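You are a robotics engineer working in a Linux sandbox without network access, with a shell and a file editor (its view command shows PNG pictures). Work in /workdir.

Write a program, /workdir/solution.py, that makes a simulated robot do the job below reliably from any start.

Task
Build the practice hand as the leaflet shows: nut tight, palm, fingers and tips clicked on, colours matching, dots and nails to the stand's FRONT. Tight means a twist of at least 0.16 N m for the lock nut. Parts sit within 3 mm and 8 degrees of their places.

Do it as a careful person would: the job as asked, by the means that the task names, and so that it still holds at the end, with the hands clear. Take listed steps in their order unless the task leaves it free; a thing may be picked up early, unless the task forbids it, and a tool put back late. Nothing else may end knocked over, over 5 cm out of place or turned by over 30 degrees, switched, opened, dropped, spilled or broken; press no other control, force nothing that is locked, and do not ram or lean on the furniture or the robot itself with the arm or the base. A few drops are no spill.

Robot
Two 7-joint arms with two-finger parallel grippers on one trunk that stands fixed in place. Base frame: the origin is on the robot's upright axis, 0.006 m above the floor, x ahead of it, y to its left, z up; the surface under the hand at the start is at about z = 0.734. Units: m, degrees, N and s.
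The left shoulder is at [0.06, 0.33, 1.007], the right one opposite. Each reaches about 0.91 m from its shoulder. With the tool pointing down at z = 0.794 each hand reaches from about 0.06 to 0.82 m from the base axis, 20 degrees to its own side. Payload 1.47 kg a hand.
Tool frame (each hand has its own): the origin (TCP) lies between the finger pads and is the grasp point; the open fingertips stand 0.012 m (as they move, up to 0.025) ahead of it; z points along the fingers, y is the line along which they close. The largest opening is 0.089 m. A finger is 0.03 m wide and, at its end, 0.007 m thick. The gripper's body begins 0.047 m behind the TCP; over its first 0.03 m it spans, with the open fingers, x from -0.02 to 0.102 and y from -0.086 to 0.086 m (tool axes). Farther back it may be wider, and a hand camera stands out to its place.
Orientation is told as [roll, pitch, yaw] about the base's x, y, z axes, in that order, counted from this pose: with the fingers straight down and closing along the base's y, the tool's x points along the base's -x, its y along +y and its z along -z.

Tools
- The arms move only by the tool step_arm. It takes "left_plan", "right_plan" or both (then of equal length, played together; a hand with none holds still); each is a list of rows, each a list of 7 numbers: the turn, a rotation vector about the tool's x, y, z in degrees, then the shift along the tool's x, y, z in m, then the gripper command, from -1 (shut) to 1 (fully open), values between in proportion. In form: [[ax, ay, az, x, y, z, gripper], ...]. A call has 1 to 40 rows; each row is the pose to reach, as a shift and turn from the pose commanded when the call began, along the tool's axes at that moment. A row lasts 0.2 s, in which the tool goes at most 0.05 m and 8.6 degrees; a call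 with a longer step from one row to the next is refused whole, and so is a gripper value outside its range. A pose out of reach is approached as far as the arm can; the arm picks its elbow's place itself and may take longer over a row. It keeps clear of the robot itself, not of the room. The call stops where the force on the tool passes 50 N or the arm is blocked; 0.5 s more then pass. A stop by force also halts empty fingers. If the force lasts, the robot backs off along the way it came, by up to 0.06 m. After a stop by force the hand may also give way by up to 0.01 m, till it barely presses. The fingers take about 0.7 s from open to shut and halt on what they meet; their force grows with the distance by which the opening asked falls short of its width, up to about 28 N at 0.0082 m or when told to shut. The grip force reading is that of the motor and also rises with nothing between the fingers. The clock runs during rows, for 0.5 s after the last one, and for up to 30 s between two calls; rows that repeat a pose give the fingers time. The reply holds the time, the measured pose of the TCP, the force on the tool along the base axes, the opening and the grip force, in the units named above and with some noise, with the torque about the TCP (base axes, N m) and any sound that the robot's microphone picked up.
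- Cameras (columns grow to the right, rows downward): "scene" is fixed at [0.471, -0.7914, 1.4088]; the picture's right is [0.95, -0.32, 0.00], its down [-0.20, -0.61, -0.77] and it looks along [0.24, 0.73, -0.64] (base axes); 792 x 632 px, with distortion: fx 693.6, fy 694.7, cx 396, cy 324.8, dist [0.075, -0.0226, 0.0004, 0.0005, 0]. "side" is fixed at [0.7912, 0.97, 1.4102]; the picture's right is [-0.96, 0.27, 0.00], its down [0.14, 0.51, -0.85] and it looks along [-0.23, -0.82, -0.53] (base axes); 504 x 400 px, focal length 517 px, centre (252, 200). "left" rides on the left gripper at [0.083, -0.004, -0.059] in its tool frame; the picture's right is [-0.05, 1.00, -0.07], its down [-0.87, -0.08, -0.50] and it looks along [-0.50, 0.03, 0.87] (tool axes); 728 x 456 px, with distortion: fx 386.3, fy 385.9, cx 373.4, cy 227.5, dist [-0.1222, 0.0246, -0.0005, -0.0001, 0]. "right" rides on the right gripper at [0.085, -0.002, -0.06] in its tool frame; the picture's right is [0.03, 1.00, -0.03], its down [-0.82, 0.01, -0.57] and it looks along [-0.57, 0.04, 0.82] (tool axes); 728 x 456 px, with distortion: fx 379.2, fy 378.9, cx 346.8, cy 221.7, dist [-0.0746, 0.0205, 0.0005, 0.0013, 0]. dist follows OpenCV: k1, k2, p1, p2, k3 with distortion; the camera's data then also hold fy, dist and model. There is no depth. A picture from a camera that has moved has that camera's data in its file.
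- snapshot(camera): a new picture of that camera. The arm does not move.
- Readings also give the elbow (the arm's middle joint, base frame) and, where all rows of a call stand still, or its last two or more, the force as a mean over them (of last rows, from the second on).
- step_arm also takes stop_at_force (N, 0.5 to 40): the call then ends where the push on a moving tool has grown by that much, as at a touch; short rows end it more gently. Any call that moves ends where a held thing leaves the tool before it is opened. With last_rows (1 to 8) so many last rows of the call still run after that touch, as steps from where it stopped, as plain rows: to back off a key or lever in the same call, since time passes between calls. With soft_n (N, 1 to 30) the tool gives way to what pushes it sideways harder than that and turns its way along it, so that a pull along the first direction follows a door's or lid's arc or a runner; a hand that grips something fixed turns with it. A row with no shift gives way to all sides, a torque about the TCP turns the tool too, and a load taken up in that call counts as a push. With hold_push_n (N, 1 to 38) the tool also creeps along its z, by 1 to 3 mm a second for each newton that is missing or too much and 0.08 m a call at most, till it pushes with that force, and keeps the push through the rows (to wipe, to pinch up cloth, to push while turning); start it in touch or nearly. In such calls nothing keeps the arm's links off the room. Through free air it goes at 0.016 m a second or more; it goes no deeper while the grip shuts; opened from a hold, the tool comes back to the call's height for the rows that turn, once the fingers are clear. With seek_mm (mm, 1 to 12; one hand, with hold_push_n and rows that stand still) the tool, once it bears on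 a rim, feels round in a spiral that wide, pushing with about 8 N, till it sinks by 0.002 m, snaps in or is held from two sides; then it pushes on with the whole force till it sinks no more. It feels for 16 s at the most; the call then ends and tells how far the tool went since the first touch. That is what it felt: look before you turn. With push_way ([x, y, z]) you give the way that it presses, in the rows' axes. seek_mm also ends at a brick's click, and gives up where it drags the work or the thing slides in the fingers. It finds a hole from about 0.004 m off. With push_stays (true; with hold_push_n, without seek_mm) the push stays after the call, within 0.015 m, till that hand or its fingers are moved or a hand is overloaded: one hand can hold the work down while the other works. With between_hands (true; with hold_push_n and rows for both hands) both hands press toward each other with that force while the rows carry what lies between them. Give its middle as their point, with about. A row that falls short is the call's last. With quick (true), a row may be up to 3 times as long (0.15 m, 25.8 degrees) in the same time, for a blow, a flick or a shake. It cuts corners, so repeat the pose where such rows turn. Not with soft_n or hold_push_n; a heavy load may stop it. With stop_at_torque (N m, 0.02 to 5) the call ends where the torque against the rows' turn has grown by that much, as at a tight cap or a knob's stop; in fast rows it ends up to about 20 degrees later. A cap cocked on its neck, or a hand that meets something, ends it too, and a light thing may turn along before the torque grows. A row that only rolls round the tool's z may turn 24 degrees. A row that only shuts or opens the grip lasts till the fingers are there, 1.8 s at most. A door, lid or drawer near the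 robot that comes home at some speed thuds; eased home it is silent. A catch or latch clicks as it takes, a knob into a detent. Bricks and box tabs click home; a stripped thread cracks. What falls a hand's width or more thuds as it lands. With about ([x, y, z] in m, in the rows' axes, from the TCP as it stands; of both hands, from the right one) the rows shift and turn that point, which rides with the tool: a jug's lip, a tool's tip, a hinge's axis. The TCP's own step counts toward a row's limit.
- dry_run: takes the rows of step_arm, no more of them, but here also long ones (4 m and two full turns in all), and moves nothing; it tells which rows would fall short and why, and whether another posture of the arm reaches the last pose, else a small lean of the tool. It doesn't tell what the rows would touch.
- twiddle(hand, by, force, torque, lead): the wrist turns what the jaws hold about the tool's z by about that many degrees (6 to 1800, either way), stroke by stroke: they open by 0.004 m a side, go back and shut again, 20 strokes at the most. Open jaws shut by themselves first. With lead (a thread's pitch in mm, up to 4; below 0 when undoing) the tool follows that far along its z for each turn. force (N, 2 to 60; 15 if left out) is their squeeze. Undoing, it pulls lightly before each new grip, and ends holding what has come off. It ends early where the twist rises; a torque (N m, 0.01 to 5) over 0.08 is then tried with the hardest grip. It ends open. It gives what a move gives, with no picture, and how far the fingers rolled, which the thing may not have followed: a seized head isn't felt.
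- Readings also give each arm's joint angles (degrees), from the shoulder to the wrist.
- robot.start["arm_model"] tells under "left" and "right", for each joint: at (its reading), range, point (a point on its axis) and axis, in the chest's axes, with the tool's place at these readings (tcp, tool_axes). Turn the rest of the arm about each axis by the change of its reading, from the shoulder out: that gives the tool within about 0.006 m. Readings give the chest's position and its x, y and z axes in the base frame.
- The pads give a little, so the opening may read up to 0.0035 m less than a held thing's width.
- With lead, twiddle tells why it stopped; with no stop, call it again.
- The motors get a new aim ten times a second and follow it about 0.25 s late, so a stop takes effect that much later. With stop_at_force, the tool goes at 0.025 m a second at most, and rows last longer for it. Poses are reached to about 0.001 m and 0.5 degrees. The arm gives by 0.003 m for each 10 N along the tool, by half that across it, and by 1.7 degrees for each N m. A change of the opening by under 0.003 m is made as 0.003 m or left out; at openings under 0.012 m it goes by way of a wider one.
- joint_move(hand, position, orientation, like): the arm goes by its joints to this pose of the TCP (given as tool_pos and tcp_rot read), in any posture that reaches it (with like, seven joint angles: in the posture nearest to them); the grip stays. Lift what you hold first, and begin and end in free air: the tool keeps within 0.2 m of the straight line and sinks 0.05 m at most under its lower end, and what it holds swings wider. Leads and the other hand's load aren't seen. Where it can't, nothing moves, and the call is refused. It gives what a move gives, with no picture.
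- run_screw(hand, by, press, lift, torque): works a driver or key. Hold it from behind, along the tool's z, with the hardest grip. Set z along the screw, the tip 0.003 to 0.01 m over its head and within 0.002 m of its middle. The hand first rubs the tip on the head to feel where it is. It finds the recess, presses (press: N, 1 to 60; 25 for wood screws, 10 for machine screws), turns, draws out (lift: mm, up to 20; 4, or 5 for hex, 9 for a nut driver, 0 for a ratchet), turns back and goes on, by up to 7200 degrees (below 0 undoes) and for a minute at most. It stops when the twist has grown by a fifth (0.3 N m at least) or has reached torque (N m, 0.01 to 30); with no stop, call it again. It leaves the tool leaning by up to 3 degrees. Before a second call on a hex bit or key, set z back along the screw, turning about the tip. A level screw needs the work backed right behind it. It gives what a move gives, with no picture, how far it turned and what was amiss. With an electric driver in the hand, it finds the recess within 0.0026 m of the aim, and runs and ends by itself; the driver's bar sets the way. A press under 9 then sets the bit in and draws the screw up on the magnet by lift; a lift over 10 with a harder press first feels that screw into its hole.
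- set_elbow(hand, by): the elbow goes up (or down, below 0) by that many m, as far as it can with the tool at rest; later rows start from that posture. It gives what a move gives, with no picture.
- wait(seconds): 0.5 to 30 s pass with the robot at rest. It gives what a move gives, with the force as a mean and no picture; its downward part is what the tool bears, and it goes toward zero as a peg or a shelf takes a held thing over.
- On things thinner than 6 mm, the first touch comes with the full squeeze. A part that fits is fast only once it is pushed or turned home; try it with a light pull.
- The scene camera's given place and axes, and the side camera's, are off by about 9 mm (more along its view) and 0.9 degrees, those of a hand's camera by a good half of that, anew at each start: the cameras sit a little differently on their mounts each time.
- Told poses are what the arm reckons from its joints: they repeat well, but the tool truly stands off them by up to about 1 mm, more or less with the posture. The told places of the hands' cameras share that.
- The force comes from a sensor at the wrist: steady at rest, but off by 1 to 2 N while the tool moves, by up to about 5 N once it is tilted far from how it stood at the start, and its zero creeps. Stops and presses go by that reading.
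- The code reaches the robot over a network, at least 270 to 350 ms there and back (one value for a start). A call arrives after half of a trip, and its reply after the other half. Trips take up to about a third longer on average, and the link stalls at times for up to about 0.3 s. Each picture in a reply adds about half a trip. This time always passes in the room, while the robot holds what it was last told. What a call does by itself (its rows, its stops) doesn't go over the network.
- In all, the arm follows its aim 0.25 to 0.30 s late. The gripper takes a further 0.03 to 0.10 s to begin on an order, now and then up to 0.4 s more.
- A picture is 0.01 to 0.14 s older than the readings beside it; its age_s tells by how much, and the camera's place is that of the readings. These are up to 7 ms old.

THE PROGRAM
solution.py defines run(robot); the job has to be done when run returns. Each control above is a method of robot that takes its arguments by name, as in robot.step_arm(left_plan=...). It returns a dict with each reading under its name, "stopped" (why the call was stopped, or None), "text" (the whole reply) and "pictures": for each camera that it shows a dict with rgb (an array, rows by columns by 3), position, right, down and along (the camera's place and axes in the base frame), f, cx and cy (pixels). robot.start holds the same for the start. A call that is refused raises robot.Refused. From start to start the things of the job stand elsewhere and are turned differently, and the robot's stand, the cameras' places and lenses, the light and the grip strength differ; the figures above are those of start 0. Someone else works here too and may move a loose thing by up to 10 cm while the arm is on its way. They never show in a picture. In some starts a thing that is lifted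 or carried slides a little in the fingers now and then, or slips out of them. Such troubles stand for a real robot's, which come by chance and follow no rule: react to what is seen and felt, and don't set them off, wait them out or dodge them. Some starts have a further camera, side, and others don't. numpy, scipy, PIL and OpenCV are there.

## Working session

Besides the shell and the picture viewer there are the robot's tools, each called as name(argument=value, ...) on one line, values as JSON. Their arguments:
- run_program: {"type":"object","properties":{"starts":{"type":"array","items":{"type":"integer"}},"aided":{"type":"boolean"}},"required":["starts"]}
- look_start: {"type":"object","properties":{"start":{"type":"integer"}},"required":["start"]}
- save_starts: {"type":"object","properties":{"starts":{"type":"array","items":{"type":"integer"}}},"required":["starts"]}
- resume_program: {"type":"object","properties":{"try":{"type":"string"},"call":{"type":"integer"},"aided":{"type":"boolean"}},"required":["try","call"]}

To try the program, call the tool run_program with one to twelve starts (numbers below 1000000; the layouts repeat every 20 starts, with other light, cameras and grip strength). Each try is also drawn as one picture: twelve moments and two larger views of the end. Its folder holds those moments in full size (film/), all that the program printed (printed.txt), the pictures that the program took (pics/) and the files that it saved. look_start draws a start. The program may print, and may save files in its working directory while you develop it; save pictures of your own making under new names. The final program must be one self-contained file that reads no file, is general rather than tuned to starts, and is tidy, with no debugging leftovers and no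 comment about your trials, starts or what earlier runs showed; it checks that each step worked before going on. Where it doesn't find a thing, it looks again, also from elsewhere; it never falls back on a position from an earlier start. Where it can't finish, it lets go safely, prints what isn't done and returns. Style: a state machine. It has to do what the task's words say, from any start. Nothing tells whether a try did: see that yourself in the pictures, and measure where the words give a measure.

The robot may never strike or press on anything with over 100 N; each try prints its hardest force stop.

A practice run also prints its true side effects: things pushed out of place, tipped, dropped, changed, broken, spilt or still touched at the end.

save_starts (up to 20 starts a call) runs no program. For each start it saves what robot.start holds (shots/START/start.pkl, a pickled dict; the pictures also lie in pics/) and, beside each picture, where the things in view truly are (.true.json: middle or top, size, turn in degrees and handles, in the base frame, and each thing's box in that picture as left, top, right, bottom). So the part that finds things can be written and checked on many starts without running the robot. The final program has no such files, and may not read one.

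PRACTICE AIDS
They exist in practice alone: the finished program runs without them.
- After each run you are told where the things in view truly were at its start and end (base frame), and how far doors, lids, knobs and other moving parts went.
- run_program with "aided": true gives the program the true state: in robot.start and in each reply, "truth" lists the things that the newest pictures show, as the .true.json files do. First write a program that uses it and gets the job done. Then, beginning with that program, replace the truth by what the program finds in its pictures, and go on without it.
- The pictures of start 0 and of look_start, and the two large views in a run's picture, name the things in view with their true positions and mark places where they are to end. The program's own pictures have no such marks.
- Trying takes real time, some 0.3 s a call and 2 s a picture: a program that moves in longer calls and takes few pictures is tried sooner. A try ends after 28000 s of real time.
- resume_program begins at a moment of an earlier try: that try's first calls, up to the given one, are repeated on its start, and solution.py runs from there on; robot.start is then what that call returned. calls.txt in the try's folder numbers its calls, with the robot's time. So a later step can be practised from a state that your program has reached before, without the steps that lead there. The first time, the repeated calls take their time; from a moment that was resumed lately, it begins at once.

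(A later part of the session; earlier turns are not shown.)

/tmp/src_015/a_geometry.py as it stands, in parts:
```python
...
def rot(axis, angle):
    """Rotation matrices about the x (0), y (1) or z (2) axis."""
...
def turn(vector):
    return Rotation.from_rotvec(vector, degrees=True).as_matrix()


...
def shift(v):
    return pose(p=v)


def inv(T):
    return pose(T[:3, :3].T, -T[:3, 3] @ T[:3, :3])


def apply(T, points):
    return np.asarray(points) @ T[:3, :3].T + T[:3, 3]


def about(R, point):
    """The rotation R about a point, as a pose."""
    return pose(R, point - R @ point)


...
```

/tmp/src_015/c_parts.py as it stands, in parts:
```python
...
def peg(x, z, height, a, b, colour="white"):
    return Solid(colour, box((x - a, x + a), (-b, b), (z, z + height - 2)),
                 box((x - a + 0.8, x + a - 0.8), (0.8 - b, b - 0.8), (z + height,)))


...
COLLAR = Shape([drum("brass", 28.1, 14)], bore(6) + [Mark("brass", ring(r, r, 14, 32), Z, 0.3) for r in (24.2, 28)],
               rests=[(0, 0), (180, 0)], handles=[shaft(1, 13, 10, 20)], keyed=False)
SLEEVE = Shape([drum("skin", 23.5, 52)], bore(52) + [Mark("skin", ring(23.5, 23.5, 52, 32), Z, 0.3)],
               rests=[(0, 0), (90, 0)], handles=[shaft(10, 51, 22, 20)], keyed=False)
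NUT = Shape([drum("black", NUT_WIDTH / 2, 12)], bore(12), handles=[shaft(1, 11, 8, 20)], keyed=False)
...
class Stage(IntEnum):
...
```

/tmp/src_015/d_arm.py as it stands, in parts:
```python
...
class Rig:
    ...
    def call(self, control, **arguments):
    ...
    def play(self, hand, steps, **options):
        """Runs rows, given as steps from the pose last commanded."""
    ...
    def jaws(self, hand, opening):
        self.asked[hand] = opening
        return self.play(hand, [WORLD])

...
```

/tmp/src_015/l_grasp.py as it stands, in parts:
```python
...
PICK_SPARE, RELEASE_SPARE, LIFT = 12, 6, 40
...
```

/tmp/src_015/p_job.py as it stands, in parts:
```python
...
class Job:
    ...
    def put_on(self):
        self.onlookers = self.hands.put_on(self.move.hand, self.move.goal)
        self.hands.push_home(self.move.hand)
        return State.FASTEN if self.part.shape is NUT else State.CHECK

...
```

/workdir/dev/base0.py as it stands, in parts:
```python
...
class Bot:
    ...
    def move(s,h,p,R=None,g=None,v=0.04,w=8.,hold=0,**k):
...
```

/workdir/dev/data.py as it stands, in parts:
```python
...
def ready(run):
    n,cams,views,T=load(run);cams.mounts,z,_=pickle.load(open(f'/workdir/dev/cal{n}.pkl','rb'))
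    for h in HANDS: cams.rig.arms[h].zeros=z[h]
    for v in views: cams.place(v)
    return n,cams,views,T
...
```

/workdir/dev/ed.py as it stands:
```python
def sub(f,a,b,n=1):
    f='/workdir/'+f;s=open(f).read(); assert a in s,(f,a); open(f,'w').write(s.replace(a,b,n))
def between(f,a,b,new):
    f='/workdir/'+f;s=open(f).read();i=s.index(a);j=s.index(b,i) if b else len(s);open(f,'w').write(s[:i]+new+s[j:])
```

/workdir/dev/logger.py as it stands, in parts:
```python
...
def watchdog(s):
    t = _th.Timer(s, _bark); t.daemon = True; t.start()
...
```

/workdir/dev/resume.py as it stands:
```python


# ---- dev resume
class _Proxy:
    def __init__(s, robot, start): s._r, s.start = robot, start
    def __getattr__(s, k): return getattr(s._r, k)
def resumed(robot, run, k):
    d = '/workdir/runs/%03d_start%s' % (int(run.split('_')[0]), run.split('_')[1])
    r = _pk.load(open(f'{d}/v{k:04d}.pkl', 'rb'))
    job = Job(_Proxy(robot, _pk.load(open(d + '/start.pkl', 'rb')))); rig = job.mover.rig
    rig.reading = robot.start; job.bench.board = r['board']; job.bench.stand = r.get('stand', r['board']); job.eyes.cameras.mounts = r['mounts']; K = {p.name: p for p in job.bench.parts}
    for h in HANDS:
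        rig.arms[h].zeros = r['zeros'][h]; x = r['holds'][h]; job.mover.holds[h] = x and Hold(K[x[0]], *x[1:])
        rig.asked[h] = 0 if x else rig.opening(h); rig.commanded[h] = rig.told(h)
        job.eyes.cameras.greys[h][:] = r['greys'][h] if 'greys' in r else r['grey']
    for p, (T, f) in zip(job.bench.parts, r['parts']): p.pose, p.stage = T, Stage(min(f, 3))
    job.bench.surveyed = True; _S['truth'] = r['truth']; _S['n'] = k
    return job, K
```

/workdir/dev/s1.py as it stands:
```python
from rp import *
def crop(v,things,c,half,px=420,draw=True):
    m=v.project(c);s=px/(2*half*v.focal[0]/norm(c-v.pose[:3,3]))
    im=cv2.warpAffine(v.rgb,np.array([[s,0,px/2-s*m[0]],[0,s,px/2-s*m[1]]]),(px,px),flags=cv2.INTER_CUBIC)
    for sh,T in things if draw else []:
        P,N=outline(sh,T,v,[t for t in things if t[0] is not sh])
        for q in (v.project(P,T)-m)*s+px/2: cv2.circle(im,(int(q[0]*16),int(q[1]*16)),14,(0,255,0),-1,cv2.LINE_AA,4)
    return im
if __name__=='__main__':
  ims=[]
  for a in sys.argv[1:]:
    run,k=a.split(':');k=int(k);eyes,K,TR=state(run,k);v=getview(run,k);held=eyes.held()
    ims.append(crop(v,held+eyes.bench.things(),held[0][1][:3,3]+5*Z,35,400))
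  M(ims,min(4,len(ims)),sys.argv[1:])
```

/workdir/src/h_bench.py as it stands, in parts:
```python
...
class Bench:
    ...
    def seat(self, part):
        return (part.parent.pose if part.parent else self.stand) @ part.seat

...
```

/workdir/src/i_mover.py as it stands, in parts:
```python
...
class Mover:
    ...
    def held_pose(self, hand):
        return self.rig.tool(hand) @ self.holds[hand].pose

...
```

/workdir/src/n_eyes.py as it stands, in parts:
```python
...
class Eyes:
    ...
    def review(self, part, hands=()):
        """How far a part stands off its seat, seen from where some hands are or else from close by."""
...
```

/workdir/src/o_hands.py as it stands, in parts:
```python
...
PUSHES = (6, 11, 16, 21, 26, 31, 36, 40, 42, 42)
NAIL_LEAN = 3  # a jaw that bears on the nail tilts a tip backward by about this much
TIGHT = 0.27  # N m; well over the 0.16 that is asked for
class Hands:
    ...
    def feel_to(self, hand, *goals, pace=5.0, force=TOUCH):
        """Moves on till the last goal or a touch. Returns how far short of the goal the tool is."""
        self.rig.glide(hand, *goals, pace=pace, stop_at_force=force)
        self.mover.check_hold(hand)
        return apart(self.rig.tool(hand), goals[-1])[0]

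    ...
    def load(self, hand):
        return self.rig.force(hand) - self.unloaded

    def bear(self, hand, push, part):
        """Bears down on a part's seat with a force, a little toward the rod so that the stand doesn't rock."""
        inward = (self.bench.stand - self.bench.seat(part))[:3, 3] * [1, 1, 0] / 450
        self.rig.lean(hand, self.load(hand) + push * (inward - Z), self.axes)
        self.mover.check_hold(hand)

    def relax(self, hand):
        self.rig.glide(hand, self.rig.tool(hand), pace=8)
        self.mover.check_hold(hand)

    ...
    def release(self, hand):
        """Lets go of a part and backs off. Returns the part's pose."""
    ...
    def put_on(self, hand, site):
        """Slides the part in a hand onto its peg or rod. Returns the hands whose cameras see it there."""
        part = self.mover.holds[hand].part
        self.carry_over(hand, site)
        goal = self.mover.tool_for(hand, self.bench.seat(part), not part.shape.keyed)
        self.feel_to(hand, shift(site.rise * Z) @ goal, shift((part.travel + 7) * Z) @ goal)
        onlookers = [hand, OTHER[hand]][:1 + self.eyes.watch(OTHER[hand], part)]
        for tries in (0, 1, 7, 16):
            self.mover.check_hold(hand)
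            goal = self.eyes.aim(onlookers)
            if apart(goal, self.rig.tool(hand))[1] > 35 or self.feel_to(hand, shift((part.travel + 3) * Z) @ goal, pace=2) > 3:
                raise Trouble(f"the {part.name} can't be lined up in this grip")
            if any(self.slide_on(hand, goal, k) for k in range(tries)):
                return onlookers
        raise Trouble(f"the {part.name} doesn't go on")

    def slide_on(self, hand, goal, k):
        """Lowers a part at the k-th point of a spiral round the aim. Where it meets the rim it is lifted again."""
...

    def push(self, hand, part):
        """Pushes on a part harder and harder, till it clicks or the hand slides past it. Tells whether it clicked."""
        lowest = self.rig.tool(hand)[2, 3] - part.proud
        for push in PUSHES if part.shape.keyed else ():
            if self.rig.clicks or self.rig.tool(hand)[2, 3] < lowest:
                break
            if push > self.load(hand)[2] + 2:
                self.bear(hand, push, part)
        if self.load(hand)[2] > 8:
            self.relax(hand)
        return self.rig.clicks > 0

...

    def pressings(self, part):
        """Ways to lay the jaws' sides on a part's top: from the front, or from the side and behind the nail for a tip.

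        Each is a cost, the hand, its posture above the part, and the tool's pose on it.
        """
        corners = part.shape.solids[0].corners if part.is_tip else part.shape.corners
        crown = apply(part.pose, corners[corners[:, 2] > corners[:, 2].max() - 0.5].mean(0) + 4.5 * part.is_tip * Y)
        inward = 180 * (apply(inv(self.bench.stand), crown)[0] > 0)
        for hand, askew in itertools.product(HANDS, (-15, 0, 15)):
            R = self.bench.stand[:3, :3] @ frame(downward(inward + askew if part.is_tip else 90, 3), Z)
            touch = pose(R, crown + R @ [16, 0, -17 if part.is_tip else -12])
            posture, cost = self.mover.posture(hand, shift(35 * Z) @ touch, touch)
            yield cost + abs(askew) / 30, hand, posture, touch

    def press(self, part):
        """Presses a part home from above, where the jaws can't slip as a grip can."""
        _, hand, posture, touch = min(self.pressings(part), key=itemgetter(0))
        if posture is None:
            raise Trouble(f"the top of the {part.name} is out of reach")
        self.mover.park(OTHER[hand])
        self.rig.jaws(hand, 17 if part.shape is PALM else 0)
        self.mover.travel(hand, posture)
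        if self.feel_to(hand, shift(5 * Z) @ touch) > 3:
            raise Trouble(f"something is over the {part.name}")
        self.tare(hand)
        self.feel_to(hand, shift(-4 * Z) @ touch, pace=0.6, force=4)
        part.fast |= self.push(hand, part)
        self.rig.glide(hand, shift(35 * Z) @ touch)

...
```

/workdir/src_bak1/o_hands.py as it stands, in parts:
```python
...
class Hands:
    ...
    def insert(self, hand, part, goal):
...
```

```bash
cd /workdir; cat src/i_mover.py src/h_bench.py; cat dev/ed.py dev/L.sh dev/e15.py
```

```text
# ---------------------------------------------------------------- moving about

LINK_RADIUS = 55.0
EYE, SIGHT = np.array([84.0, 0, -60]), unit([-0.42, 0, 0.91])


@dataclass
class Hold:
    """A part in the jaws, with its pose in the tool's axes: as last seen, and as it was gripped or last slid."""
    part: "Part"
    pose: np.ndarray
    width: float

    def __post_init__(self):
        self.gripped = self.pose


def box_gaps(boxes, points):
    """The distance from each box to the nearest of the points."""
    d = np.maximum(boxes[:, None, 0] - points, points - boxes[:, None, 1])
    return (norm(np.maximum(d, 0)) + np.minimum(d.max(-1), 0)).min(1, initial=1e3)


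def box_corners(boxes):
    return boxes[:, list(itertools.product((0, 1), repeat=3)), np.arange(3)]


class Mover:
    """Takes the arms from posture to posture, clear of the work and of each other."""

    def __init__(self, rig, bench):
        self.rig, self.bench = rig, bench
        self.holds, self.trails = dict.fromkeys(HANDS), {hand: [] for hand in HANDS}
        self.homes = {hand: self.home_posture(hand) for hand in HANDS}

    def home_posture(self, hand):
        arm = self.rig.arms[hand]
        postures = arm.postures(pose(frame([0.6, 0, -1], X), arm.shoulder * [1, 1.2, 1] + [400, 0, 90]))
        return postures[np.argmin(arm.strain(postures) + abs(postures[:, [2, 6]]).sum(1) / 200)]

    def check_hold(self, hand):
        hold = self.holds[hand]
        if hold and self.rig.opening(hand) < 0.6 * hold.width:
            self.holds[hand], hold.part.last_seen = None, self.rig.tool(hand)[:3, 3]
            self.rig.jaws(hand, hold.width)
            raise Trouble(f"the {hold.part.name} slipped out of the jaws")

    def held_pose(self, hand):
        return self.rig.tool(hand) @ self.holds[hand].pose

    def tool_for(self, hand, T, any_yaw):
        """The tool's pose that gives the held part the pose T; with any_yaw it is turned no more than need be."""
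        if any_yaw:
            now = self.held_pose(hand)[:3, :3]
            T = pose(turn_onto(now @ T[2, :3], Z) @ now, T[:3, 3])
        return T @ inv(self.holds[hand].pose)

    def links(self, hand, joints):
        """The tool's pose, and the centres of balls that hold the arm."""
        arm = self.rig.arms[hand]
        T, (elbow, bend, wrist, back, neck) = arm.forward(joints)
        return T, np.vstack([np.linspace(arm.shoulder, elbow, 5), (elbow + bend) / 2, np.linspace(bend, wrist, 6), back, neck])

    def boxes(self, hand, opening=None):
        hold = self.holds[hand]
        opening = round(self.rig.opening(hand) if opening is None else opening)
        if hold is None:
            return gripper_boxes(opening, opening)
        corners = apply(hold.pose, hold.part.shape.corners)
        return np.r_[gripper_boxes(opening, opening), [[corners.min(0), corners.max(0)]]]

    def gauge(self, hand, opening=None, beside=None):
        """A function that tells an arm's clearances in a posture, beside the other arm as it stands or is given."""
        boxes, other = self.boxes(hand, opening), OTHER[hand]
        corners = box_corners(boxes).reshape(-1, 3)
        low, high = corners.min(0) - 40, corners.max(0) + 40
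        there, balls = self.links(other, self.rig.joints(other) if beside is None else beside)
        things = self.bench.things() + [(gripper_shape(round(self.rig.opening(other))), there)]
        if self.holds[other]:
            things.append((self.holds[other].part.shape, there @ self.holds[other].pose))
        cloud = np.vstack([apply(T, shape.sketch) for shape, T in things])

        def clearance(joints):
            T, own = self.links(hand, joints)
            local = apply(inv(T), cloud)
            return np.r_[box_gaps(boxes, local[((local > low) & (local < high)).all(1)]).min(),
                         box_gaps(boxes, apply(inv(T), balls)).min() - LINK_RADIUS - 10,
                         cdist(own, cloud).min() - LINK_RADIUS, cdist(own, balls).min() - 2 * LINK_RADIUS - 15,
                         self.bench.room(apply(T, corners)), self.bench.room(own[3:]) - LINK_RADIUS,
                         3 * (box_gaps(boxes, apply(inv(T), own[:10])).min() - LINK_RADIUS)]
        return clearance

    def passable(self, hand, start, end, clearance, ends):
        """Whether the arm can swing straight from one posture to another; near the ends it may pass closer."""
        arm = self.rig.arms[hand]
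        way = np.linspace(start, end, int(abs(end - start).max() / 2) + 8)
        places = arm.forward(way)[0][:, :3, 3]
        if (norm(places - np.linspace(places[0], places[-1], len(way))).max() > 160
                or places[:, 2].min() < min(places[0, 2], places[-1, 2]) - 35):
            return False
        needed = np.minimum(np.min([gaps + 0.25 * norm(places - place)[:, None] for place, gaps in ends], 0), 28)
        return all((clearance(way[i]) > needed[i]).all() for i in np.argsort(np.arange(len(way)) * 0.618 % 1)[::-1])

    def waypoints(self, hand, start, goal, extra):
        """Postures by which an arm may go: where it has been, above and behind the straight way, and some at random."""
        arm = self.rig.arms[hand]
        first, last = arm.forward(np.array([start, goal]))[0]
        nodes = [self.homes[hand], *self.trails[hand][-5:-1], arm.nudged(start, -70 * first[:3, 2]), arm.nudged(goal, -70 * last[:3, 2])]
        steps = itertools.product((0, 0.3, 0.5, 0.7, 1), (50 * Z, 120 * Z, 230 * Z, 100 * (Z - X), 330 * Z - 80 * X), [0])
        strays = zip(DICE.random(extra), DICE.normal(130 * Z - 50 * X, 80, (extra, 3)), DICE.normal(0, 20, (extra, 7)))
        for share, step, bend in (*steps, *strays):
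            between = start + share * (goal - start) + bend
            nodes.append(arm.nudged(between, blend(first, last, share)[:3, 3] + step - arm.forward(between)[0][:3, 3]))
        return nodes

    def route(self, hand, goal, extra=0):
        """The postures by which the arm gets to the goal, or None. A part is best carried low over the board."""
        arm, start, clearance = self.rig.arms[hand], self.rig.joints(hand), self.gauge(hand)
        ends = [(arm.forward(q)[0][:3, 3], np.minimum(clearance(q), 8) - 2) for q in (start, goal)]
        if self.passable(hand, start, goal, clearance, ends):
            return [goal]
        nodes = [start, goal] + [q for q in self.waypoints(hand, start, goal, extra) if clearance(q).min() > 10]
        _, depth, height = apply(WORLD if self.bench.board is None else inv(self.bench.board), arm.forward(np.array(nodes))[0][:, :3, 3]).T
        peril = bool(self.holds[hand]) * (height / 5 + np.maximum(BOARD_Y[0] + 30 - depth, 0))
        cost = cdist(nodes, nodes, "chebyshev") + 20 + 30 * arm.strain(np.array(nodes)) + peril
        while True:
            before = dijkstra(cost, indices=0, return_predecessors=True)[1]
            if before[1] < 0:
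                return None
            path = [1]
            while path[0]:
                path.insert(0, before[path[0]])
            for i, j in itertools.pairwise(path):
                if not self.passable(hand, nodes[i], nodes[j], clearance, ends):
                    cost[i, j] = cost[j, i] = 0
                    break
            else:
                return [nodes[i] for i in path[1:]]

    def is_at(self, hand, posture):
        return abs(posture - self.rig.joints(hand)).max() < 12 and max(apart(self.rig.tool(hand), self.links(hand, posture)[0])) < 3

    def travel(self, hand, goal, route=None):
        if self.is_at(hand, goal):
            return
        other = OTHER[hand]
        route = route or self.route(hand, goal) or self.route(hand, goal, 40)
        if route is None and not self.holds[other] and (way_home := self.route(other, self.homes[other], 40)):
            self.travel(other, self.homes[other], way_home)
            route = self.route(hand, goal, 80)
        if route is None:
            raise Trouble(f"no free way for the {hand} arm")
        for posture in route:
            self.sweep_to(hand, posture)
            self.trails[hand].append(self.rig.joints(hand))

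    def sweep_to(self, hand, goal):
        """Swings straight to a posture, in stretches so short that the robot takes no way of its own."""
        start = self.rig.joints(hand)
        tools = self.rig.arms[hand].forward(np.linspace(start, goal, 9))[0]
        turned = sum(apart(A, B)[1] for A, B in itertools.pairwise(tools))
        for posture in np.linspace(start, goal, int(max(abs(goal - start).max() / 40, turned / 50)) + 2)[1:]:
            stopped = self.rig.swing(hand, posture)["stopped"]
            self.check_hold(hand)
            if stopped:
                raise Trouble(f"the {hand} arm was stopped: {stopped}")

    def park(self, hand):
        self.travel(hand, self.homes[hand])

    def posture(self, hand, *poses, near=None):
        """The easiest posture at the first pose from which the arm can go on through the others, and its cost."""
        arm, later, cost = self.rig.arms[hand], None, 0
        for T in reversed(poses):
            postures = arm.postures(T)
            if not len(postures):
                return None, np.inf
            if later is not None:
                step = cdist(postures, later, "chebyshev")
                cost = (cost + np.where(step < 35, step / 30, np.inf)).min(1)
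            later, cost = postures, cost + arm.strain(postures) / len(poses)
        cost += abs(later - (self.rig.joints(hand) if near is None else near)).max(1) / 150
        return (later[cost.argmin()] if np.isfinite(cost.min()) else None), cost.min()

    def viewpoint(self, hand, target, way, distance, rolls=range(0, 360, 30)):
        """The easiest free posture in which a hand's camera looks at a target along a way, and its cost."""
        options, clearance = [], self.gauge(hand)
        upright = frame(way, Z + 0.3 * unit(target - self.rig.arms[hand].shoulder))
        for roll in rolls:
            R = upright @ rot(2, roll) @ frame(SIGHT, X).T
            options.append(self.posture(hand, pose(R, target - distance * unit(way) - R @ EYE)))
        for posture, cost in sorted(options, key=itemgetter(1)):
            if posture is not None and clearance(posture).min() > 14:
                return posture, cost
        return None, np.inf


def downward(azimuth, slope):
    """The direction that runs along an azimuth and so many degrees below the level."""
    return rot(2, azimuth) @ rot(1, slope) @ X


# ---------------------------------------------------------------- the work place

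def zone(*corners):
    return Solid(None, *corners)


TABLE_EDGE = BOARD_Y[0] - 61
UNSEEN = Shape([zone(box((250, 1500), (-1500, 1500), (0, 895))), zone(box((885, 1500), (-1500, 1500), (0, 1100)))])
OFF_LIMITS = Shape(dict(
    board=zone(box(BOARD_X, BOARD_Y, (-50, 0))),
    table=zone(box((-1000, 1000), (TABLE_EDGE, 900), (-700, -BOARD_THICK))),
    tub=zone(box((-900, -428), (-190, 260), (-50, 78)), box((-900, -470), (-150, 200), (145,))),
    towel=zone(box((490, 900), (-190, 200), (-50, 0)), box((540, 900), (-190, 200), (65,))),
    leaflet=zone(box((-480, 300), (177, 600), (-50, -8)), box((-480, 300), (290, 600), (320,)))).values())
TRUNK = Shape([zone(box((-200, 110), (-240, 240), (0, 1030))), zone(box((-200, 205), (-490, 490), (0, 750)))])


class Bench:
    """What is known of the work place: the board, the stand, the parts and the room that the arms keep out of."""

    def __init__(self, parts):
        self.parts, self.board, self.stand, self.surveyed = parts, None, None, False

    def loose(self):
        """The shapes and poses of the parts that lie about."""
        return [(p.shape, p.pose) for p in self.parts if p.pose is not None and p.stage is Stage.LOOSE]

    def things(self, but=()):
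        """The shapes and poses of all that stands on the table."""
        fixed = [] if self.board is None else [(STAND, self.stand), (PINS, self.board)]
        return fixed + [(p.shape, p.pose) for p in self.parts if p.pose is not None and p not in but]

    def built(self):
        """The stand with the parts that are known to sit on it, as one shape."""
        return joined([(STAND, WORLD)] + [(p.shape, inv(self.stand) @ p.pose) for p in self.parts if p.stage is Stage.CHECKED])

    def move_stand(self, T):
        for part in self.parts:
            if part.stage >= Stage.MOUNTED:
                part.pose = T @ inv(self.stand) @ part.pose
        self.stand = T

    def seat(self, part):
        return (part.parent.pose if part.parent else self.stand) @ part.seat

    def summit(self):
        """The height of the highest point of what is built so far."""
        return max([self.stand[2, 3] + ROD_TOP] + [p.pose[2, 3] + p.shape.height for p in self.parts if p.stage >= Stage.MOUNTED])

    def ground(self, points):
        """The height of the stand's foot, the board or the table under points."""
        x, y, _ = np.moveaxis(apply(inv(self.board), points), -1, 0)
        outside = np.max([BOARD_X[0] - x, x - BOARD_X[1], BOARD_Y[0] - y, y - BOARD_Y[1]], 0)
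        on_foot = norm(points[..., :2] - self.stand[:2, 3]) < FOOT_RADIUS - 2
        return self.board[2, 3] - BOARD_THICK * (outside > 0) + FOOT_TOP * on_foot

    def room(self, points):
        """The least distance of points from each of the zones that are off limits."""
        zones = [(TRUNK, WORLD), (UNSEEN, WORLD) if self.board is None else (OFF_LIMITS, self.board)]
        return np.array([solid.distance(local).min() for shape, T in zones
                         for local in [apply(inv(T), points)] for solid in shape.solids])


def sub(f,a,b,n=1):
    f='/workdir/'+f;s=open(f).read(); assert a in s,(f,a); open(f,'w').write(s.replace(a,b,n))
def between(f,a,b,new):
    f='/workdir/'+f;s=open(f).read();i=s.index(a);j=s.index(b,i) if b else len(s);open(f,'w').write(s[:i]+new+s[j:])
#!/bin/bash
# L.sh 14_3 : compact log
IFS=_ read a b <<< "$1"; f=$(printf "/workdir/runs/%03d_start%s/log.txt" $a $b)
awk '/^  [0-9]/{n=$1} {print (/^  /?"":n" ") $0}' $f | sed -E 's/ \([0-9]s\)//; s/ +/ /g; s/\[ /[/g; s/ \]/]/g; s/ true tilt / T /; s/ tilt / /; s/ yaw /,/g; s/stop_at_force/sf/; s/'"'"'//g; s/ finger/F/g; s/ tip/T/g'


watchdog(2300)
MOST_SETBACKS = 4
def _choose(self):
    K = {p.name: p for p in self.bench.parts}
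    self.part = next((K[n] for n in ('palm', 'thumb finger', 'thumb tip', 'ring finger', 'ring tip') if K[n].stage < Stage.CHECKED), None)
    if self.part is None or self.part.setbacks >= MOST_SETBACKS: return State.FINISH
    return State.LOCATE if self.bench.surveyed else State.SURVEY
Job.choose = _choose
def _weak(self, hand, part, _f=Hands.push):
    if self.mover.holds[hand] and _S['weak']:
        self.relax(hand); return self.rig.clicks > 0
    return _f(self, hand, part)
Hands.push = _weak
def run(robot):
    _S['weak'] = DICE.random() < 0.25; LOG('weak', _S['weak'])
    Job(robot).run()
```

```bash
cd /workdir; cp -r src /tmp/src_020; cat > /tmp/ed1.py <<'EOF'
import sys; sys.path.insert(0,'/workdir/dev')
from ed import *
f='src/o_hands.py'
sub(f,'''NAIL_LEAN = 3''','''# The pushes under which a tip is rocked in each grip, and down to which height over its seat.
ROCKINGS = (((11, 14, 14, 14, 14), 2.5), ((14, 16, 18, 21, 24), -2), ((18, 22, 26), -3), ((20, 25, 30), -4))
NAIL_LEAN = 3''')
sub(f,'''"""Slides the part in a hand onto its peg or rod. Returns the hands whose cameras see it there."""''','''"""Puts the part in a hand on its peg or rod. Returns the hands whose cameras see it there."""''')
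sub(f,'''                return onlookers
''','''                self.push_home(hand, goal)
                return onlookers
''')
between(f,'    def push(self, hand, part):','    def pressings(','''    def push(self, hand, part, lowest):
        """Pushes on a part harder and harder, till it clicks or the hand slides past it. Tells whether it clicked."""
        for push in PUSHES if part.shape.keyed else ():
            if not self.rig.clicks and self.rig.tool(hand)[2, 3] > lowest and push > self.load(hand)[2] + 2:
                self.bear(hand, push, part)
        if self.load(hand)[2] > 8:
            self.relax(hand)
        return self.rig.clicks > 0

    def rock(self, hand):
        """Rocks the part in a hand round in a narrow cone, which frees it where it binds on its peg."""
        tool, foot = self.rig.tool(hand), apply(self.mover.held_pose(hand), 5 * Z)
        leans = [np.clip(1.5 * min(k, 12 - k), 0, 3) * rot(2, 45 * k) @ X for k in range(1, 15)]
        self.rig.play(hand, [inv(tool) @ about(turn(lean), foot) @ tool for lean in leans])

    def work_down(self, hand, tip, goal):
        """Works a tip down its tight peg. Where the jaws slide past it, they take it anew. Tells whether it clicked."""
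        for grip, (pushes, height) in enumerate(ROCKINGS):
            if grip:
                self.rig.jaws(hand, self.mover.holds[hand].width + RELEASE_SPARE)
                self.feel_to(hand, shift(2.5 * Z) @ goal, pace=2)
                self.rig.jaws(hand, 0)
            for push in pushes:
                if not self.rig.clicks and self.rig.tool(hand)[2, 3] > goal[2, 3] + height:
                    self.bear(hand, push, tip)
                if not self.rig.clicks and self.rig.tool(hand)[2, 3] > goal[2, 3] + height:
                    self.rock(hand)
            if self.push(hand, tip, goal[2, 3] - 2):
                return True
        return False

    def push_home(self, hand, goal):
        """Pushes the part in a hand down on its seat, and lets go of it."""
        part = self.mover.holds[hand].part
        clicked = self.work_down(hand, part, goal) if part.is_tip else self.push(hand, part, goal[2, 3] - 4)
        part.fast = clicked or part.shape in (COLLAR, SLEEVE)
        part.pose, part.stage = self.mover.held_pose(hand) if part.shape is NUT else self.bench.seat(part), Stage.MOUNTED
        self.release(hand)

''')
sub(f,'part.fast |= self.push(hand, part)','part.fast |= self.push(hand, part, touch[2, 3] - part.proud)')
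EOF
python /tmp/ed1.py
for r in 16_3 16_8 16_13 16_2 16_5 16_6; do echo == $r; dev/L.sh $r | grep -E "bear|slide_on|release" | sed -E 's/ load \[[^ ]+ [^ ]+ ([^]]+)\] turned \[[^]]*\] off \[[^ ]+ [^ ]+ ([^]]+)\]/:\1@\2/; s/^[0-9]+ //; s/bear //' | tr '\n' ' ' | sed -E 's/(release [^]]*\])/\1\n/g'; done
```

```text
== 16_3
release palm 6:4.6@15.7 slide_on palm k0 False off [-1.9 0.1 18.2]
 6:-0.4@12.5 11:9.4@1.5 slide_on palm k0 True off [-3. -0.9 1.5] 16:14.2@1.3 21:19.5@0.5 CLICK release palm clicks 1 off [-2.6 -0.8 0.5]
 release thumbF release thumbF 6:1.6@1.9 slide_on thumbF k0 True off [-0.2 0.8 1.9]
 6:6.@1.8 11:9.9@1.7 16:14.7@1.6 21:19.9@1.5 26:24.@0.3 CLICK release thumbF clicks 1 off [0.2 0.7 0.4]
 release thumbT 6:5.2@7.5 11:9.1@6.7 16:13.3@4.8 slide_on thumbT k0 True off [0.3 -0.2 4.8]
 16:14.9@4.7 21:18.7@3.8 26:20.5@-0.2 CLICK release thumbT clicks 1 off [-0.2 -0. -0.1]
 6:5.3@1.6 slide_on ringF k0 True off [0.1 -0.1 1.6] 11:8.7@1.5 16:13.8@0.3 CLICK release ringF clicks 1 off [-0. 0. 0.3]
 release ringT 6:5.3@6.6 11:9.8@6.1 16:12.5@4.9 slide_on ringT k0 True off [-1. 0.2 4.9]
 16:15.9@4.4 21:19.5@3.5 26:19.3@-0.8 CLICK release ringT clicks 1 off [-0.9 -0.1 -0.8]
 == 16_8
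release palm 6:7.1@0.9 slide_on palm k0 True off [-0.2 -0.1 0.9]
 11:11.@1. 16:16.8@0.7 21:21.@-0.1 CLICK release palm clicks 1 off [-0.3 -0.3 -0.1]
 release thumbF 6:4.9@1.9 slide_on thumbF k0 True off [-0.3 -0.2 1.9]
 11:10.4@1.8 16:16.4@1.7 21:20.5@1.6 26:25.1@0.6 CLICK release thumbF clicks 1 off [-0.1 0. 0.7]
 release thumbT 6:5.4@6.5 11:9.@6.1 16:15.6@5.6 21:18.9@3.7 slide_on thumbT k0 True off [0.2 0.3 3.7]
 21:20.8@3.6 26:20.6@-0.3 CLICK release thumbT clicks 1 off [-0. 0.3 -0.3]
 6:4.8@1.4 slide_on ringF k0 True off [0. -0. 1.4] 11:10.9@1.2 16:15.@1.1 21:19.4@-0. CLICK release ringF clicks 1 off [0.2 0.3 -0.]
 release ringT release ringT 6:4.9@6. 11:12.1@5.8 16:13.4@4.2 slide_on ringT k0 True off [-0. -0.1 4.2]
 16:15.3@3.9 21:15.7@0. CLICK release ringT clicks 1 off [0.1 -0.2 0.]
 == 16_13
6:3.@1.1 slide_on palm k0 True off [-0.9 0.1 1.1] 6:6.9@1. 11:12.5@0.9 16:16.2@0.9 21:21.4@0.8 26:26.7@0.8 31:31.5@0.7 36:35.7@-0.3 CLICK release palm clicks 1 off [-0.6 0.2 -0.3]
 release thumbF 6:6.1@1.5 slide_on thumbF k0 True off [0.1 -0. 1.5]
 11:10.4@1.4 16:15.1@1.4 21:20.6@1.2 26:24.@-1. 31:29.3@-2.3 CLICK release thumbF clicks 1 off [-0. 0.4 -2.2]
 release thumbT release thumbT release thumbT 6:5.2@7.2 11:8.1@6.9 16:14.1@4.6 slide_on thumbT k0 True off [-0. 0.1 4.6]
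 21:15.7@0.6 CLICK release thumbT clicks 1 off [-0.2 0.1 0.6]
 6:5.9@1.3 slide_on ringF k0 True off [-0.3 0. 1.3] 11:9.9@1.2 16:14.3@-0. CLICK release ringF clicks 1 off [-0.5 0.2 -0.]
 release ringT 6:4.8@7.3 11:9.7@6.7 16:13.6@5. slide_on ringT k0 True off [0.6 0.4 5.]
 16:15.3@4.8 21:20.3@4.1 26:20.@-0.3 CLICK release ringT clicks 1 off [0.6 0.2 -0.3]
 == 16_2
6:0.1@3.3 slide_on palm k0 True off [-1.6 0.1 3.3] 6:3.7@0.9 11:11.4@0.7 16:15.8@0.6 21:21.7@0.1 26:24.8@-0.5 CLICK release palm clicks 1 off [-0.7 0.2 -0.5]
 release thumbF == 16_5
6:5.5@1. slide_on palm k0 True off [-0.6 -0.5 1.] 11:11.6@0.9 16:17.6@0.8 21:20.6@0.8 26:26.9@0.6 31:29.8@-0.1 CLICK release palm clicks 1 off [-1.2 -0.1 -0.1]
 release thumbF 6:5.7@1.7 slide_on thumbF k0 True off [0. 0. 1.7]
 11:10.3@1.6 16:16.@1.5 21:19.6@1.4 26:26.3@1.3 31:27.4@-0.7 CLICK release thumbF clicks 1 off [-0.3 0.6 -0.7]
 release thumbT 6:5.4@6.2 11:9.5@6. 16:10.5@1. CLICK slide_on thumbT k0 True off [-0.3 -0.5 1.]
 release thumbT clicks 1 off [-0.2 -0.5 1.]
 release ringF == 16_6
release palm release palm 6:4.6@0.3 slide_on palm k0 True off [-0.5 0.4 0.3]
 11:10.8@0.3 16:15.9@0.1 21:21.@0.1 26:24.1@-0.9 CLICK release palm clicks 1 off [-1.1 0. -0.9]
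 release thumbF 6:5.7@1.6 slide_on thumbF k0 True off [-0.1 0.6 1.6]
 11:9.4@1.5 16:14.8@1.5 21:20.7@1.3 26:22.5@0.5 CLICK release thumbF clicks 1 off [0.1 0.9 0.5]
 6:5.@5.9 11:10.1@5.8 16:14.@4.4 slide_on thumbT k0 True off [0.2 0.1 4.4] 21:18.3@3.7 26:20.6@-0.8 CLICK release thumbT clicks 1 off [0.3 0.1 -0.7]
 6:4.7@1.4 slide_on ringF k0 True off [-0.3 -0.4 1.4] 11:11.@1.2 16:13.8@0.5 CLICK release ringF clicks 1 off [-0.3 -0.6 0.5]
 
```

```bash
cd /workdir; python - <<'EOF'
import sys; sys.path.insert(0,'/workdir/dev')
from ed import *
sub('src/p_job.py','''        self.hands.push_home(self.move.hand)
''','')
EOF
cat > dev/e19.py <<'EOF'


def run(robot):
    watchdog(600); job, K = resumed(robot, '16_16', 328); H = job.hands; rig = H.rig; h = 'left'; p = K['thumb tip']
    rig.call('wait', seconds=1)
    goal = rig.tool(h); goal[:3, 3] = [727.6, 80.2, 943.1]; _S['aim'] = goal @ job.mover.holds[h].pose
    print(H.slide_on(h, goal, 0)); H.push_home(h, goal); print(p.fast)
    print(job.eyes.review(p, ['left', 'right']))
    print(_S['truth']['red nail fingertip'], _S['truth']['practice thumb'])
EOF
dev/build.sh dev/logger.py dev/resume.py dev/e19.py
```

```text
2574 solution.py
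```

resume_program(try="016_start16", call=329, aided=true)

```text
start 16: the program ran to its end; ended at 607 s after 18 calls; force stops 0; side effects: none; picture: runs/021_start16/film.png
truly, at the start (base frame, m): wrist collar middle [0.58, 0.204, 0.747], turned 162.0 degrees; wrist sleeve middle [0.586, -0.057, 0.762], turned -124.0 degrees; lock nut middle [0.648, 0.402, 0.75], turned 12.0 degrees; practice palm middle [0.804, -0.033, 0.795], turned -80.0 degrees; practice thumb middle [0.582, 0.342, 0.746], turned 66.0 degrees; practice index finger middle [0.761, 0.469, 0.771], turned -1.0 degrees; practice middle finger middle [0.77, 0.25, 0.776], turned 178.0 degrees; practice ring finger middle [0.762, 0.428, 0.773], turned 41.0 degrees; practice little finger middle [0.768, 0.305, 0.765], turned 118.0 degrees; red nail fingertip middle [0.74, -0.179, 0.753], turned 9.0 degrees; pink nail fingertip middle [0.578, -0.124, 0.744], turned 34.0 degrees; purple nail fingertip middle [0.613, 0.068, 0.752], turned -156.0 degrees; teal nail fingertip middle [0.846, -0.066, 0.751], turned -176.0 degrees; yellow nail fingertip middle [0.749, -0.222, 0.75], turned -146.0 degrees; guest towel middle [0.704, -0.444, 0.756], its own corners [[0.658, -0.397, 0.738], [0.72, -0.457, 0.742], [0.787, -0.54, 0.741], [0.751, -0.335, 0.741]], 35% lying open; practice hand stand middle [0.734, 0.138, 0.798], turned -88.0 degrees
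truly, at the end (base frame, m): wrist collar middle [0.574, 0.205, 0.747], turned 163.0 degrees; wrist sleeve middle [0.58, -0.057, 0.762], turned -125.0 degrees; lock nut middle [0.645, 0.403, 0.75], turned 11.0 degrees; practice palm middle [0.728, 0.124, 0.887], turned -87.0 degrees; practice thumb middle [0.73, 0.076, 0.899], turned -88.0 degrees; practice index finger middle [0.759, 0.468, 0.771], turned -2.0 degrees; practice middle finger middle [0.765, 0.248, 0.776], turned 178.0 degrees; practice ring finger middle [0.76, 0.426, 0.773], turned 40.0 degrees; practice little finger middle [0.763, 0.303, 0.765], turned 117.0 degrees; red nail fingertip middle [0.73, 0.077, 0.927], turned -83.0 degrees; pink nail fingertip middle [0.578, -0.124, 0.744], turned 34.0 degrees; purple nail fingertip middle [0.605, 0.069, 0.752], turned -157.0 degrees; teal nail fingertip middle [0.836, -0.069, 0.751], turned -177.0 degrees; yellow nail fingertip middle [0.737, -0.223, 0.75], turned -147.0 degrees; practice hand stand middle [0.727, 0.137, 0.798], turned -89.0 degrees; practice hand board middle [0.737, 0.138, 0.743], turned -89.0 degrees
True
True
(np.float64(1.269772099449314), np.float64(3.22339845078935))
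{'name': 'red nail fingertip', 'centre': [0.73, 0.077, 0.927], 'size': [0.019, 0.019, 0.033], 'yaw': -83.0, 'tilt': 2, 'foot_top_z': [0.91, 0.944]} {'name': 'practice thumb', 'centre': [0.73, 0.076, 0.899], 'size': [0.021, 0.02, 0.039], 'yaw': -88.0, 'tilt': 0, 'foot_top_z': [0.88, 0.919]}
```

```bash
cd /workdir; dev/L.sh 21_16 | grep -v "^ "
```

```text
331 bear 6 load [0.6 -0.8 4.4] turned [-0.3 0.3 -0.1] off [0.6 0. 7.1]
332 bear 11 load [-0.3 -1.4 10.] turned [-0.1 0.1 -0.1] off [0.5 0.4 6.1]
333 bear 16 load [2.8 -2.5 14.] turned [0.4 -0.1 0.5] off [0.7 0.7 4.8]
333 slide_on thumbT k0 True off [0.7 0.7 4.8]
334 bear 11 load [-0.7 -1.4 11.2] turned [-0. 0.2 -0.1] off [0.8 0.6 4.7]
336 bear 14 load [0.1 -1.6 13.3] turned [-0. 0.2 -0.3] off [0.8 0.6 4.1]
338 bear 14 load [0.5 -1.7 13.3] turned [-0.1 0.1 -0.1] off [0.7 0.4 2.8]
340 bear 16 load [0.1 -2.3 15.4] turned [0.5 0.2 0.3] off [1. 1.1 1.4]
341 bear 21 load [0.5 -2.4 19.5] turned [0.2 0.1 -0.3] off [0.7 1. -0.1] CLICK
342 release thumbT clicks 1 off [0.6 0.9 -0.1]
346 track s[0.74, 0.74, 0.74] [728. 137.4] -87.3 true [727. 137.] -89.0
346 on_seat thumbT q0.63 [-1.2 -0. -0.5] [-0.9 0.1 3.1] SEAT [730.4 76.4 926.9] 0.0,-87.3 | err [0.4 -0.6 -0.1] T 2,-83.0
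```

```bash
cd /workdir; ls runs/016_start3 | grep -v "^v0" | head -20; for r in 16_3 16_8 16_13 16_2 16_5 16_6; do echo == $r; dev/L.sh $r | grep -E "on_seat" | sed -E 's/SEAT \[[^]]*\]//'; done; cat dev/i1.py dev/i2.py dev/rp.py
```

```text
calls.pkl
calls.txt
film
film.png
log.txt
pics
printed.txt
solution.py
start.pkl
== 16_3
158 on_seat palm q0.74 [0.2 -0.4 0.3] [-0.1 0.1 0.3]  0.0,-86.1 | err [0.6 0.9 0.2] T 0,-86.0
274 on_seat thumbF q0.73 [-0. -0.6 0.3] [-0.9 -0. -0.2]  0.0,-85.7 | err [0.8 0.8 -0.3] T 0,-86.0
367 on_seat thumbT q0.72 [-0. -0.2 -0.8] [-1.1 -0.4 -0.5]  0.0,-85.8 | err [0.3 0.7 -0.1] T 0,-86.0
418 on_seat ringF q0.70 [0.1 -1.3 -0.] [-1.4 -0.1 -0.9]  0.0,-85.8 | err [0.5 -0.2 0.2] T 0,-87.0
515 on_seat ringT q0.72 [0.1 -0.3 0.] [0.4 0.1 -2.4]  0.0,-85.7 | err [1. 0. -0.1] T 0,-86.0
== 16_8
137 on_seat palm q0.83 [0.1 0. -0.2] [0.1 -0.1 -0.]  0.0,-84.4 | err [-0.1 -0.4 0.2] T 0,-84.0
229 on_seat thumbF q0.66 [0. -0.2 0.2] [-0.1 -0.1 0.8]  0.0,-83.9 | err [0.1 -0.2 -0.3] T 0,-83.0
336 on_seat thumbT q0.62 [-0.2 0.5 -0.2] [0.5 0.2 1.8]  0.0,-84.2 | err [0.4 -0.6 -0.1] T 0,-80.0
399 on_seat ringF q0.79 [0.1 0.1 0.] [-0.1 -0.2 1.5]  0.0,-84.0 | err [-0.3 -1.5 0.2] T 0,-84.0
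532 on_seat ringT q0.71 [-0. -0.1 -0.3] [-1.2 -0.5 0.8]  0.0,-83.8 | err [0.3 -1.3 -0.1] T 1,-83.0
== 16_13
123 on_seat palm q0.82 [-0.2 -0.4 -0.4] [0.1 -0. 0.2]  0.0,-87.5 | err [1.1 -1.2 -0.1] T 0,-87.0
243 on_seat thumbF q0.79 [0. 0.4 0.2] [0.5 -0.4 -0.7]  0.0,-87.7 | err [0.5 -0.5 0.4] T 0,-89.0
407 on_seat thumbT q0.64 [-0.1 -0.1 -0.2] [-1. 0.1 -2.]  0.0,-87.9 | err [-0. -0.5 -0.4] T 0,-88.0
470 on_seat ringF q0.73 [0.2 0.7 -0.4] [1.4 -0.4 -0.1]  0.0,-87.7 | err [0.8 -1. -0.1] T 0,-88.0
566 on_seat ringT q0.71 [0.1 -0.1 -0.2] [0.1 -0.3 -1.9]  0.0,-87.3 | err [0.9 -1.2 -0.4] T 0,-88.0
== 16_2
126 on_seat palm q0.34 [0.2 -0.5 -0.5] [0. -0.1 0.1]  0.0,-84.7 | err [2.9 -27.4 -0.2] T 0,96.0
== 16_5
122 on_seat palm q0.74 [0.1 -0. -0.4] [0.3 -0.1 0.1]  0.0,-84.7 | err [0.8 -0.3 0.6] T 0,-85.0
248 on_seat thumbF q0.68 [0.1 -0.1 0.1] [0. -0.4 -0.3]  0.0,-84.8 | err [-0.3 -0.3 0.1] T 0,-85.0
341 on_seat thumbT q0.57 [-0.1 0.2 0.5] [-0.7 -0.9 -2.6]  0.0,-85.2 | err [0.5 -0.3 -0.7] T 1,-86.0
== 16_6
169 on_seat palm q0.75 [-0. -0.1 -0.6] [0.2 0. -0.4]  0.0,-88.6 | err [0.7 1.2 -0.2] T 0,-88.0
269 on_seat thumbF q0.76 [0.1 -0.3 0.2] [-0.1 -0.1 -0.5]  0.0,-88.0 | err [-0.3 0.6 0.3] T 0,-89.0
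353 on_seat thumbT q0.70 [0. 0.3 0.] [-0.2 0.6 -0.6]  0.0,-87.6 | err [1.3 1.2 0.5] T 1,-88.0
405 on_seat ringF q0.64 [0.1 -1.3 -0.] [-1.6 -0.1 0.5]  0.0,-88.1 | err [0.7 0.1 -0.2] T 0,-87.0
from s1 import *
import re
def inspections(run):
    out=[];snaps=[]
    for l in open(rdir(run)+'/log.txt'):
        m=re.match(r'  (\d+) snap',l)
        if m: snaps.append(int(m.group(1)));continue
        if l.startswith('  ') or l.startswith('match'): continue
        m=re.match(r'inspect \(\d+s\) ([a-z ]+) \[',l) or re.match(r'!! locate \[([a-z ]+)\].*seemed',l)
        if m and snaps: out.append((m.group(1),snaps[-4:]))
        snaps=[]
    return out
def redo(run,name,ks):
    eyes,K,TR=state(run,ks[-1]);views=[getview(run,k) for k in ks];p=K[name];T0=p.pose
    eyes.close_views=lambda *a,**k:views
    try: eyes.inspect(p)
    except Trouble as e: return eyes,p,None,views,TR[name],T0
    return eyes,p,p.pose,views,TR[name],T0
if __name__=='__main__':
  ims=[];lab=[]
  for run in sys.argv[1:]:
    for name,ks in inspections(run):
        if run=='14_3' and 800<ks[0]<1250: continue
        t=time.time();eyes,p,T,views,tr,T0=redo(run,name,ks)
        if T is None: print(run,ks,name,'none');continue
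        ag=agreement(p.shape,T,views,eyes.bench.things([p]));c=([k for k in ag if k not in STRESS]+list(ag))[0]
        err=wrap(heading(T[:3,0])-tr['yaw'])
        print(run,ks,name,f"t{angle_between(T[:3,2],Z):.0f} e{err:.0f} q{eyes.match(p,views):.2f}",ag[c].round(),f'{time.time()-t:.1f}s', f"before {wrap(heading(T0[:3,0])-tr['yaw']):.0f}")
        if abs(err)>6 and p.shape.keyed: ims+=[show(p.shape,T,v,260) for v in views];lab+=[f'{run}:{k}' for k in ks]
  if ims: M(ims,6,lab)
from i1 import *
# verbose replay of one inspection: i2.py run name k1 k2
run,name=sys.argv[1:3];ks=[int(k) for k in sys.argv[3:]]
def g(self,shape,place,f=Finder.guesses):
    r=f(self,shape,place);nm=[p.name for p in self.bench.parts if p.shape is shape][0]
    print(' g',nm,[(round(m),round(float(s),2),round(heading(T[:3,0])),round(angle_between(T[:3,2],Z))) for m,s,T in r[:4]]);return r
def po(self,shape,T,f=Finder.polish):
    r=f(self,shape,T);nm=[p.name for p in self.bench.parts if p.shape is shape][0]
    print(' p',nm,apply(T,shape.middle).round(),round(heading(T[:3,0])),round(angle_between(T[:3,2],Z)),'->',round(r[0],2),apply(r[1],shape.middle).round(),round(heading(r[1][:3,0])),round(angle_between(r[1][:3,2],Z)));return r
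Finder.guesses,Finder.polish=g,po
eyes,p,T,views,tr,T0=redo(run,name,ks)
print('true',tr['centre'],tr['yaw'],tr['tilt'],'before',apply(T0,p.shape.middle),heading(T0[:3,0]),angle_between(T0[:3,2],Z))
p.pose=None;oth=eyes.bench.things();Tt=refine(p.shape,tpose(tr),views,(3,3,5,2,2,2),oth)
if p.is_finger: Tt=set_roll(p.shape,Tt,views,oth)
print('q true',quality(p.shape,Tt,views,oth),support(p.shape,Tt,views,oth),{k:v.round().tolist() for k,v in agreement(p.shape,Tt,views,oth).items()})
M([show(p.shape,Tt,v,330,pad=50) for v in views]+[crop(v,[],apply(Tt,p.shape.middle),p.shape.radius+10,330) for v in views],4)
from data import *
class Stub(Replay):
    def __init__(s,run):
        n=int(run.split('start')[1]);f=run+'/start.pkl'
        s.start=pickle.load(open(f if os.path.exists(f) else f'/workdir/shots/{n}/start.pkl','rb'))
def rdir(run): return run if '/' in run else '/workdir/runs/%03d_start%s'%(int(run.split('_')[0]),run.split('_')[1])
def rec(run,k): return pickle.load(open(f'{rdir(run)}/v{k:04d}.pkl','rb'))
def ids(run): return sorted(int(f[-8:-4]) for f in glob.glob(rdir(run)+'/v0*.pkl')+glob.glob(rdir(run)+'/v1*.pkl')+glob.glob(rdir(run)+'/v2*.pkl'))
def getview(run,k):
    r=rec(run,k);v=View(dict(r['pic'],rgb=cv2.imdecode(r['pic']['rgb'],1)),r['hand'],r['joints']);v.pose,v.tool,v.grey=r['pose'],r['tool'],r['grey']
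    v.blockers=[(gripper_shape(round(r['openings'][h]),h!=v.hand),r['tools'][h]) for h in HANDS];v.rec=r;v.id=k
    return v
def state(run,k):
    r=rec(run,k);rig=Rig(Stub(rdir(run)));kit=make_kit();bench=Bench(kit);mover=Mover(rig,bench);eyes=Eyes(mover)
    rig.reading=r['reading'];bench.board=r['board'];bench.stand=r.get('stand',r['board']);eyes.cameras.mounts=r['mounts'];K={p.name:p for p in kit}
    for h in HANDS:
        rig.arms[h].zeros=r['zeros'][h];x=r['holds'][h];mover.holds[h]=x and Hold(K[x[0]],*x[1:])
    for p,(T,f) in zip(kit,r['parts']): p.pose,p.stage=T,Stage(min(3,f if 'stand' in r else 1+3*f))
    return eyes,K,{n:r['truth'].get(m) for n,m in NAMES.items()}
def M(ims,cols,labels=None): mont(ims,cols,'/workdir/v/m.png',labels=labels)
```

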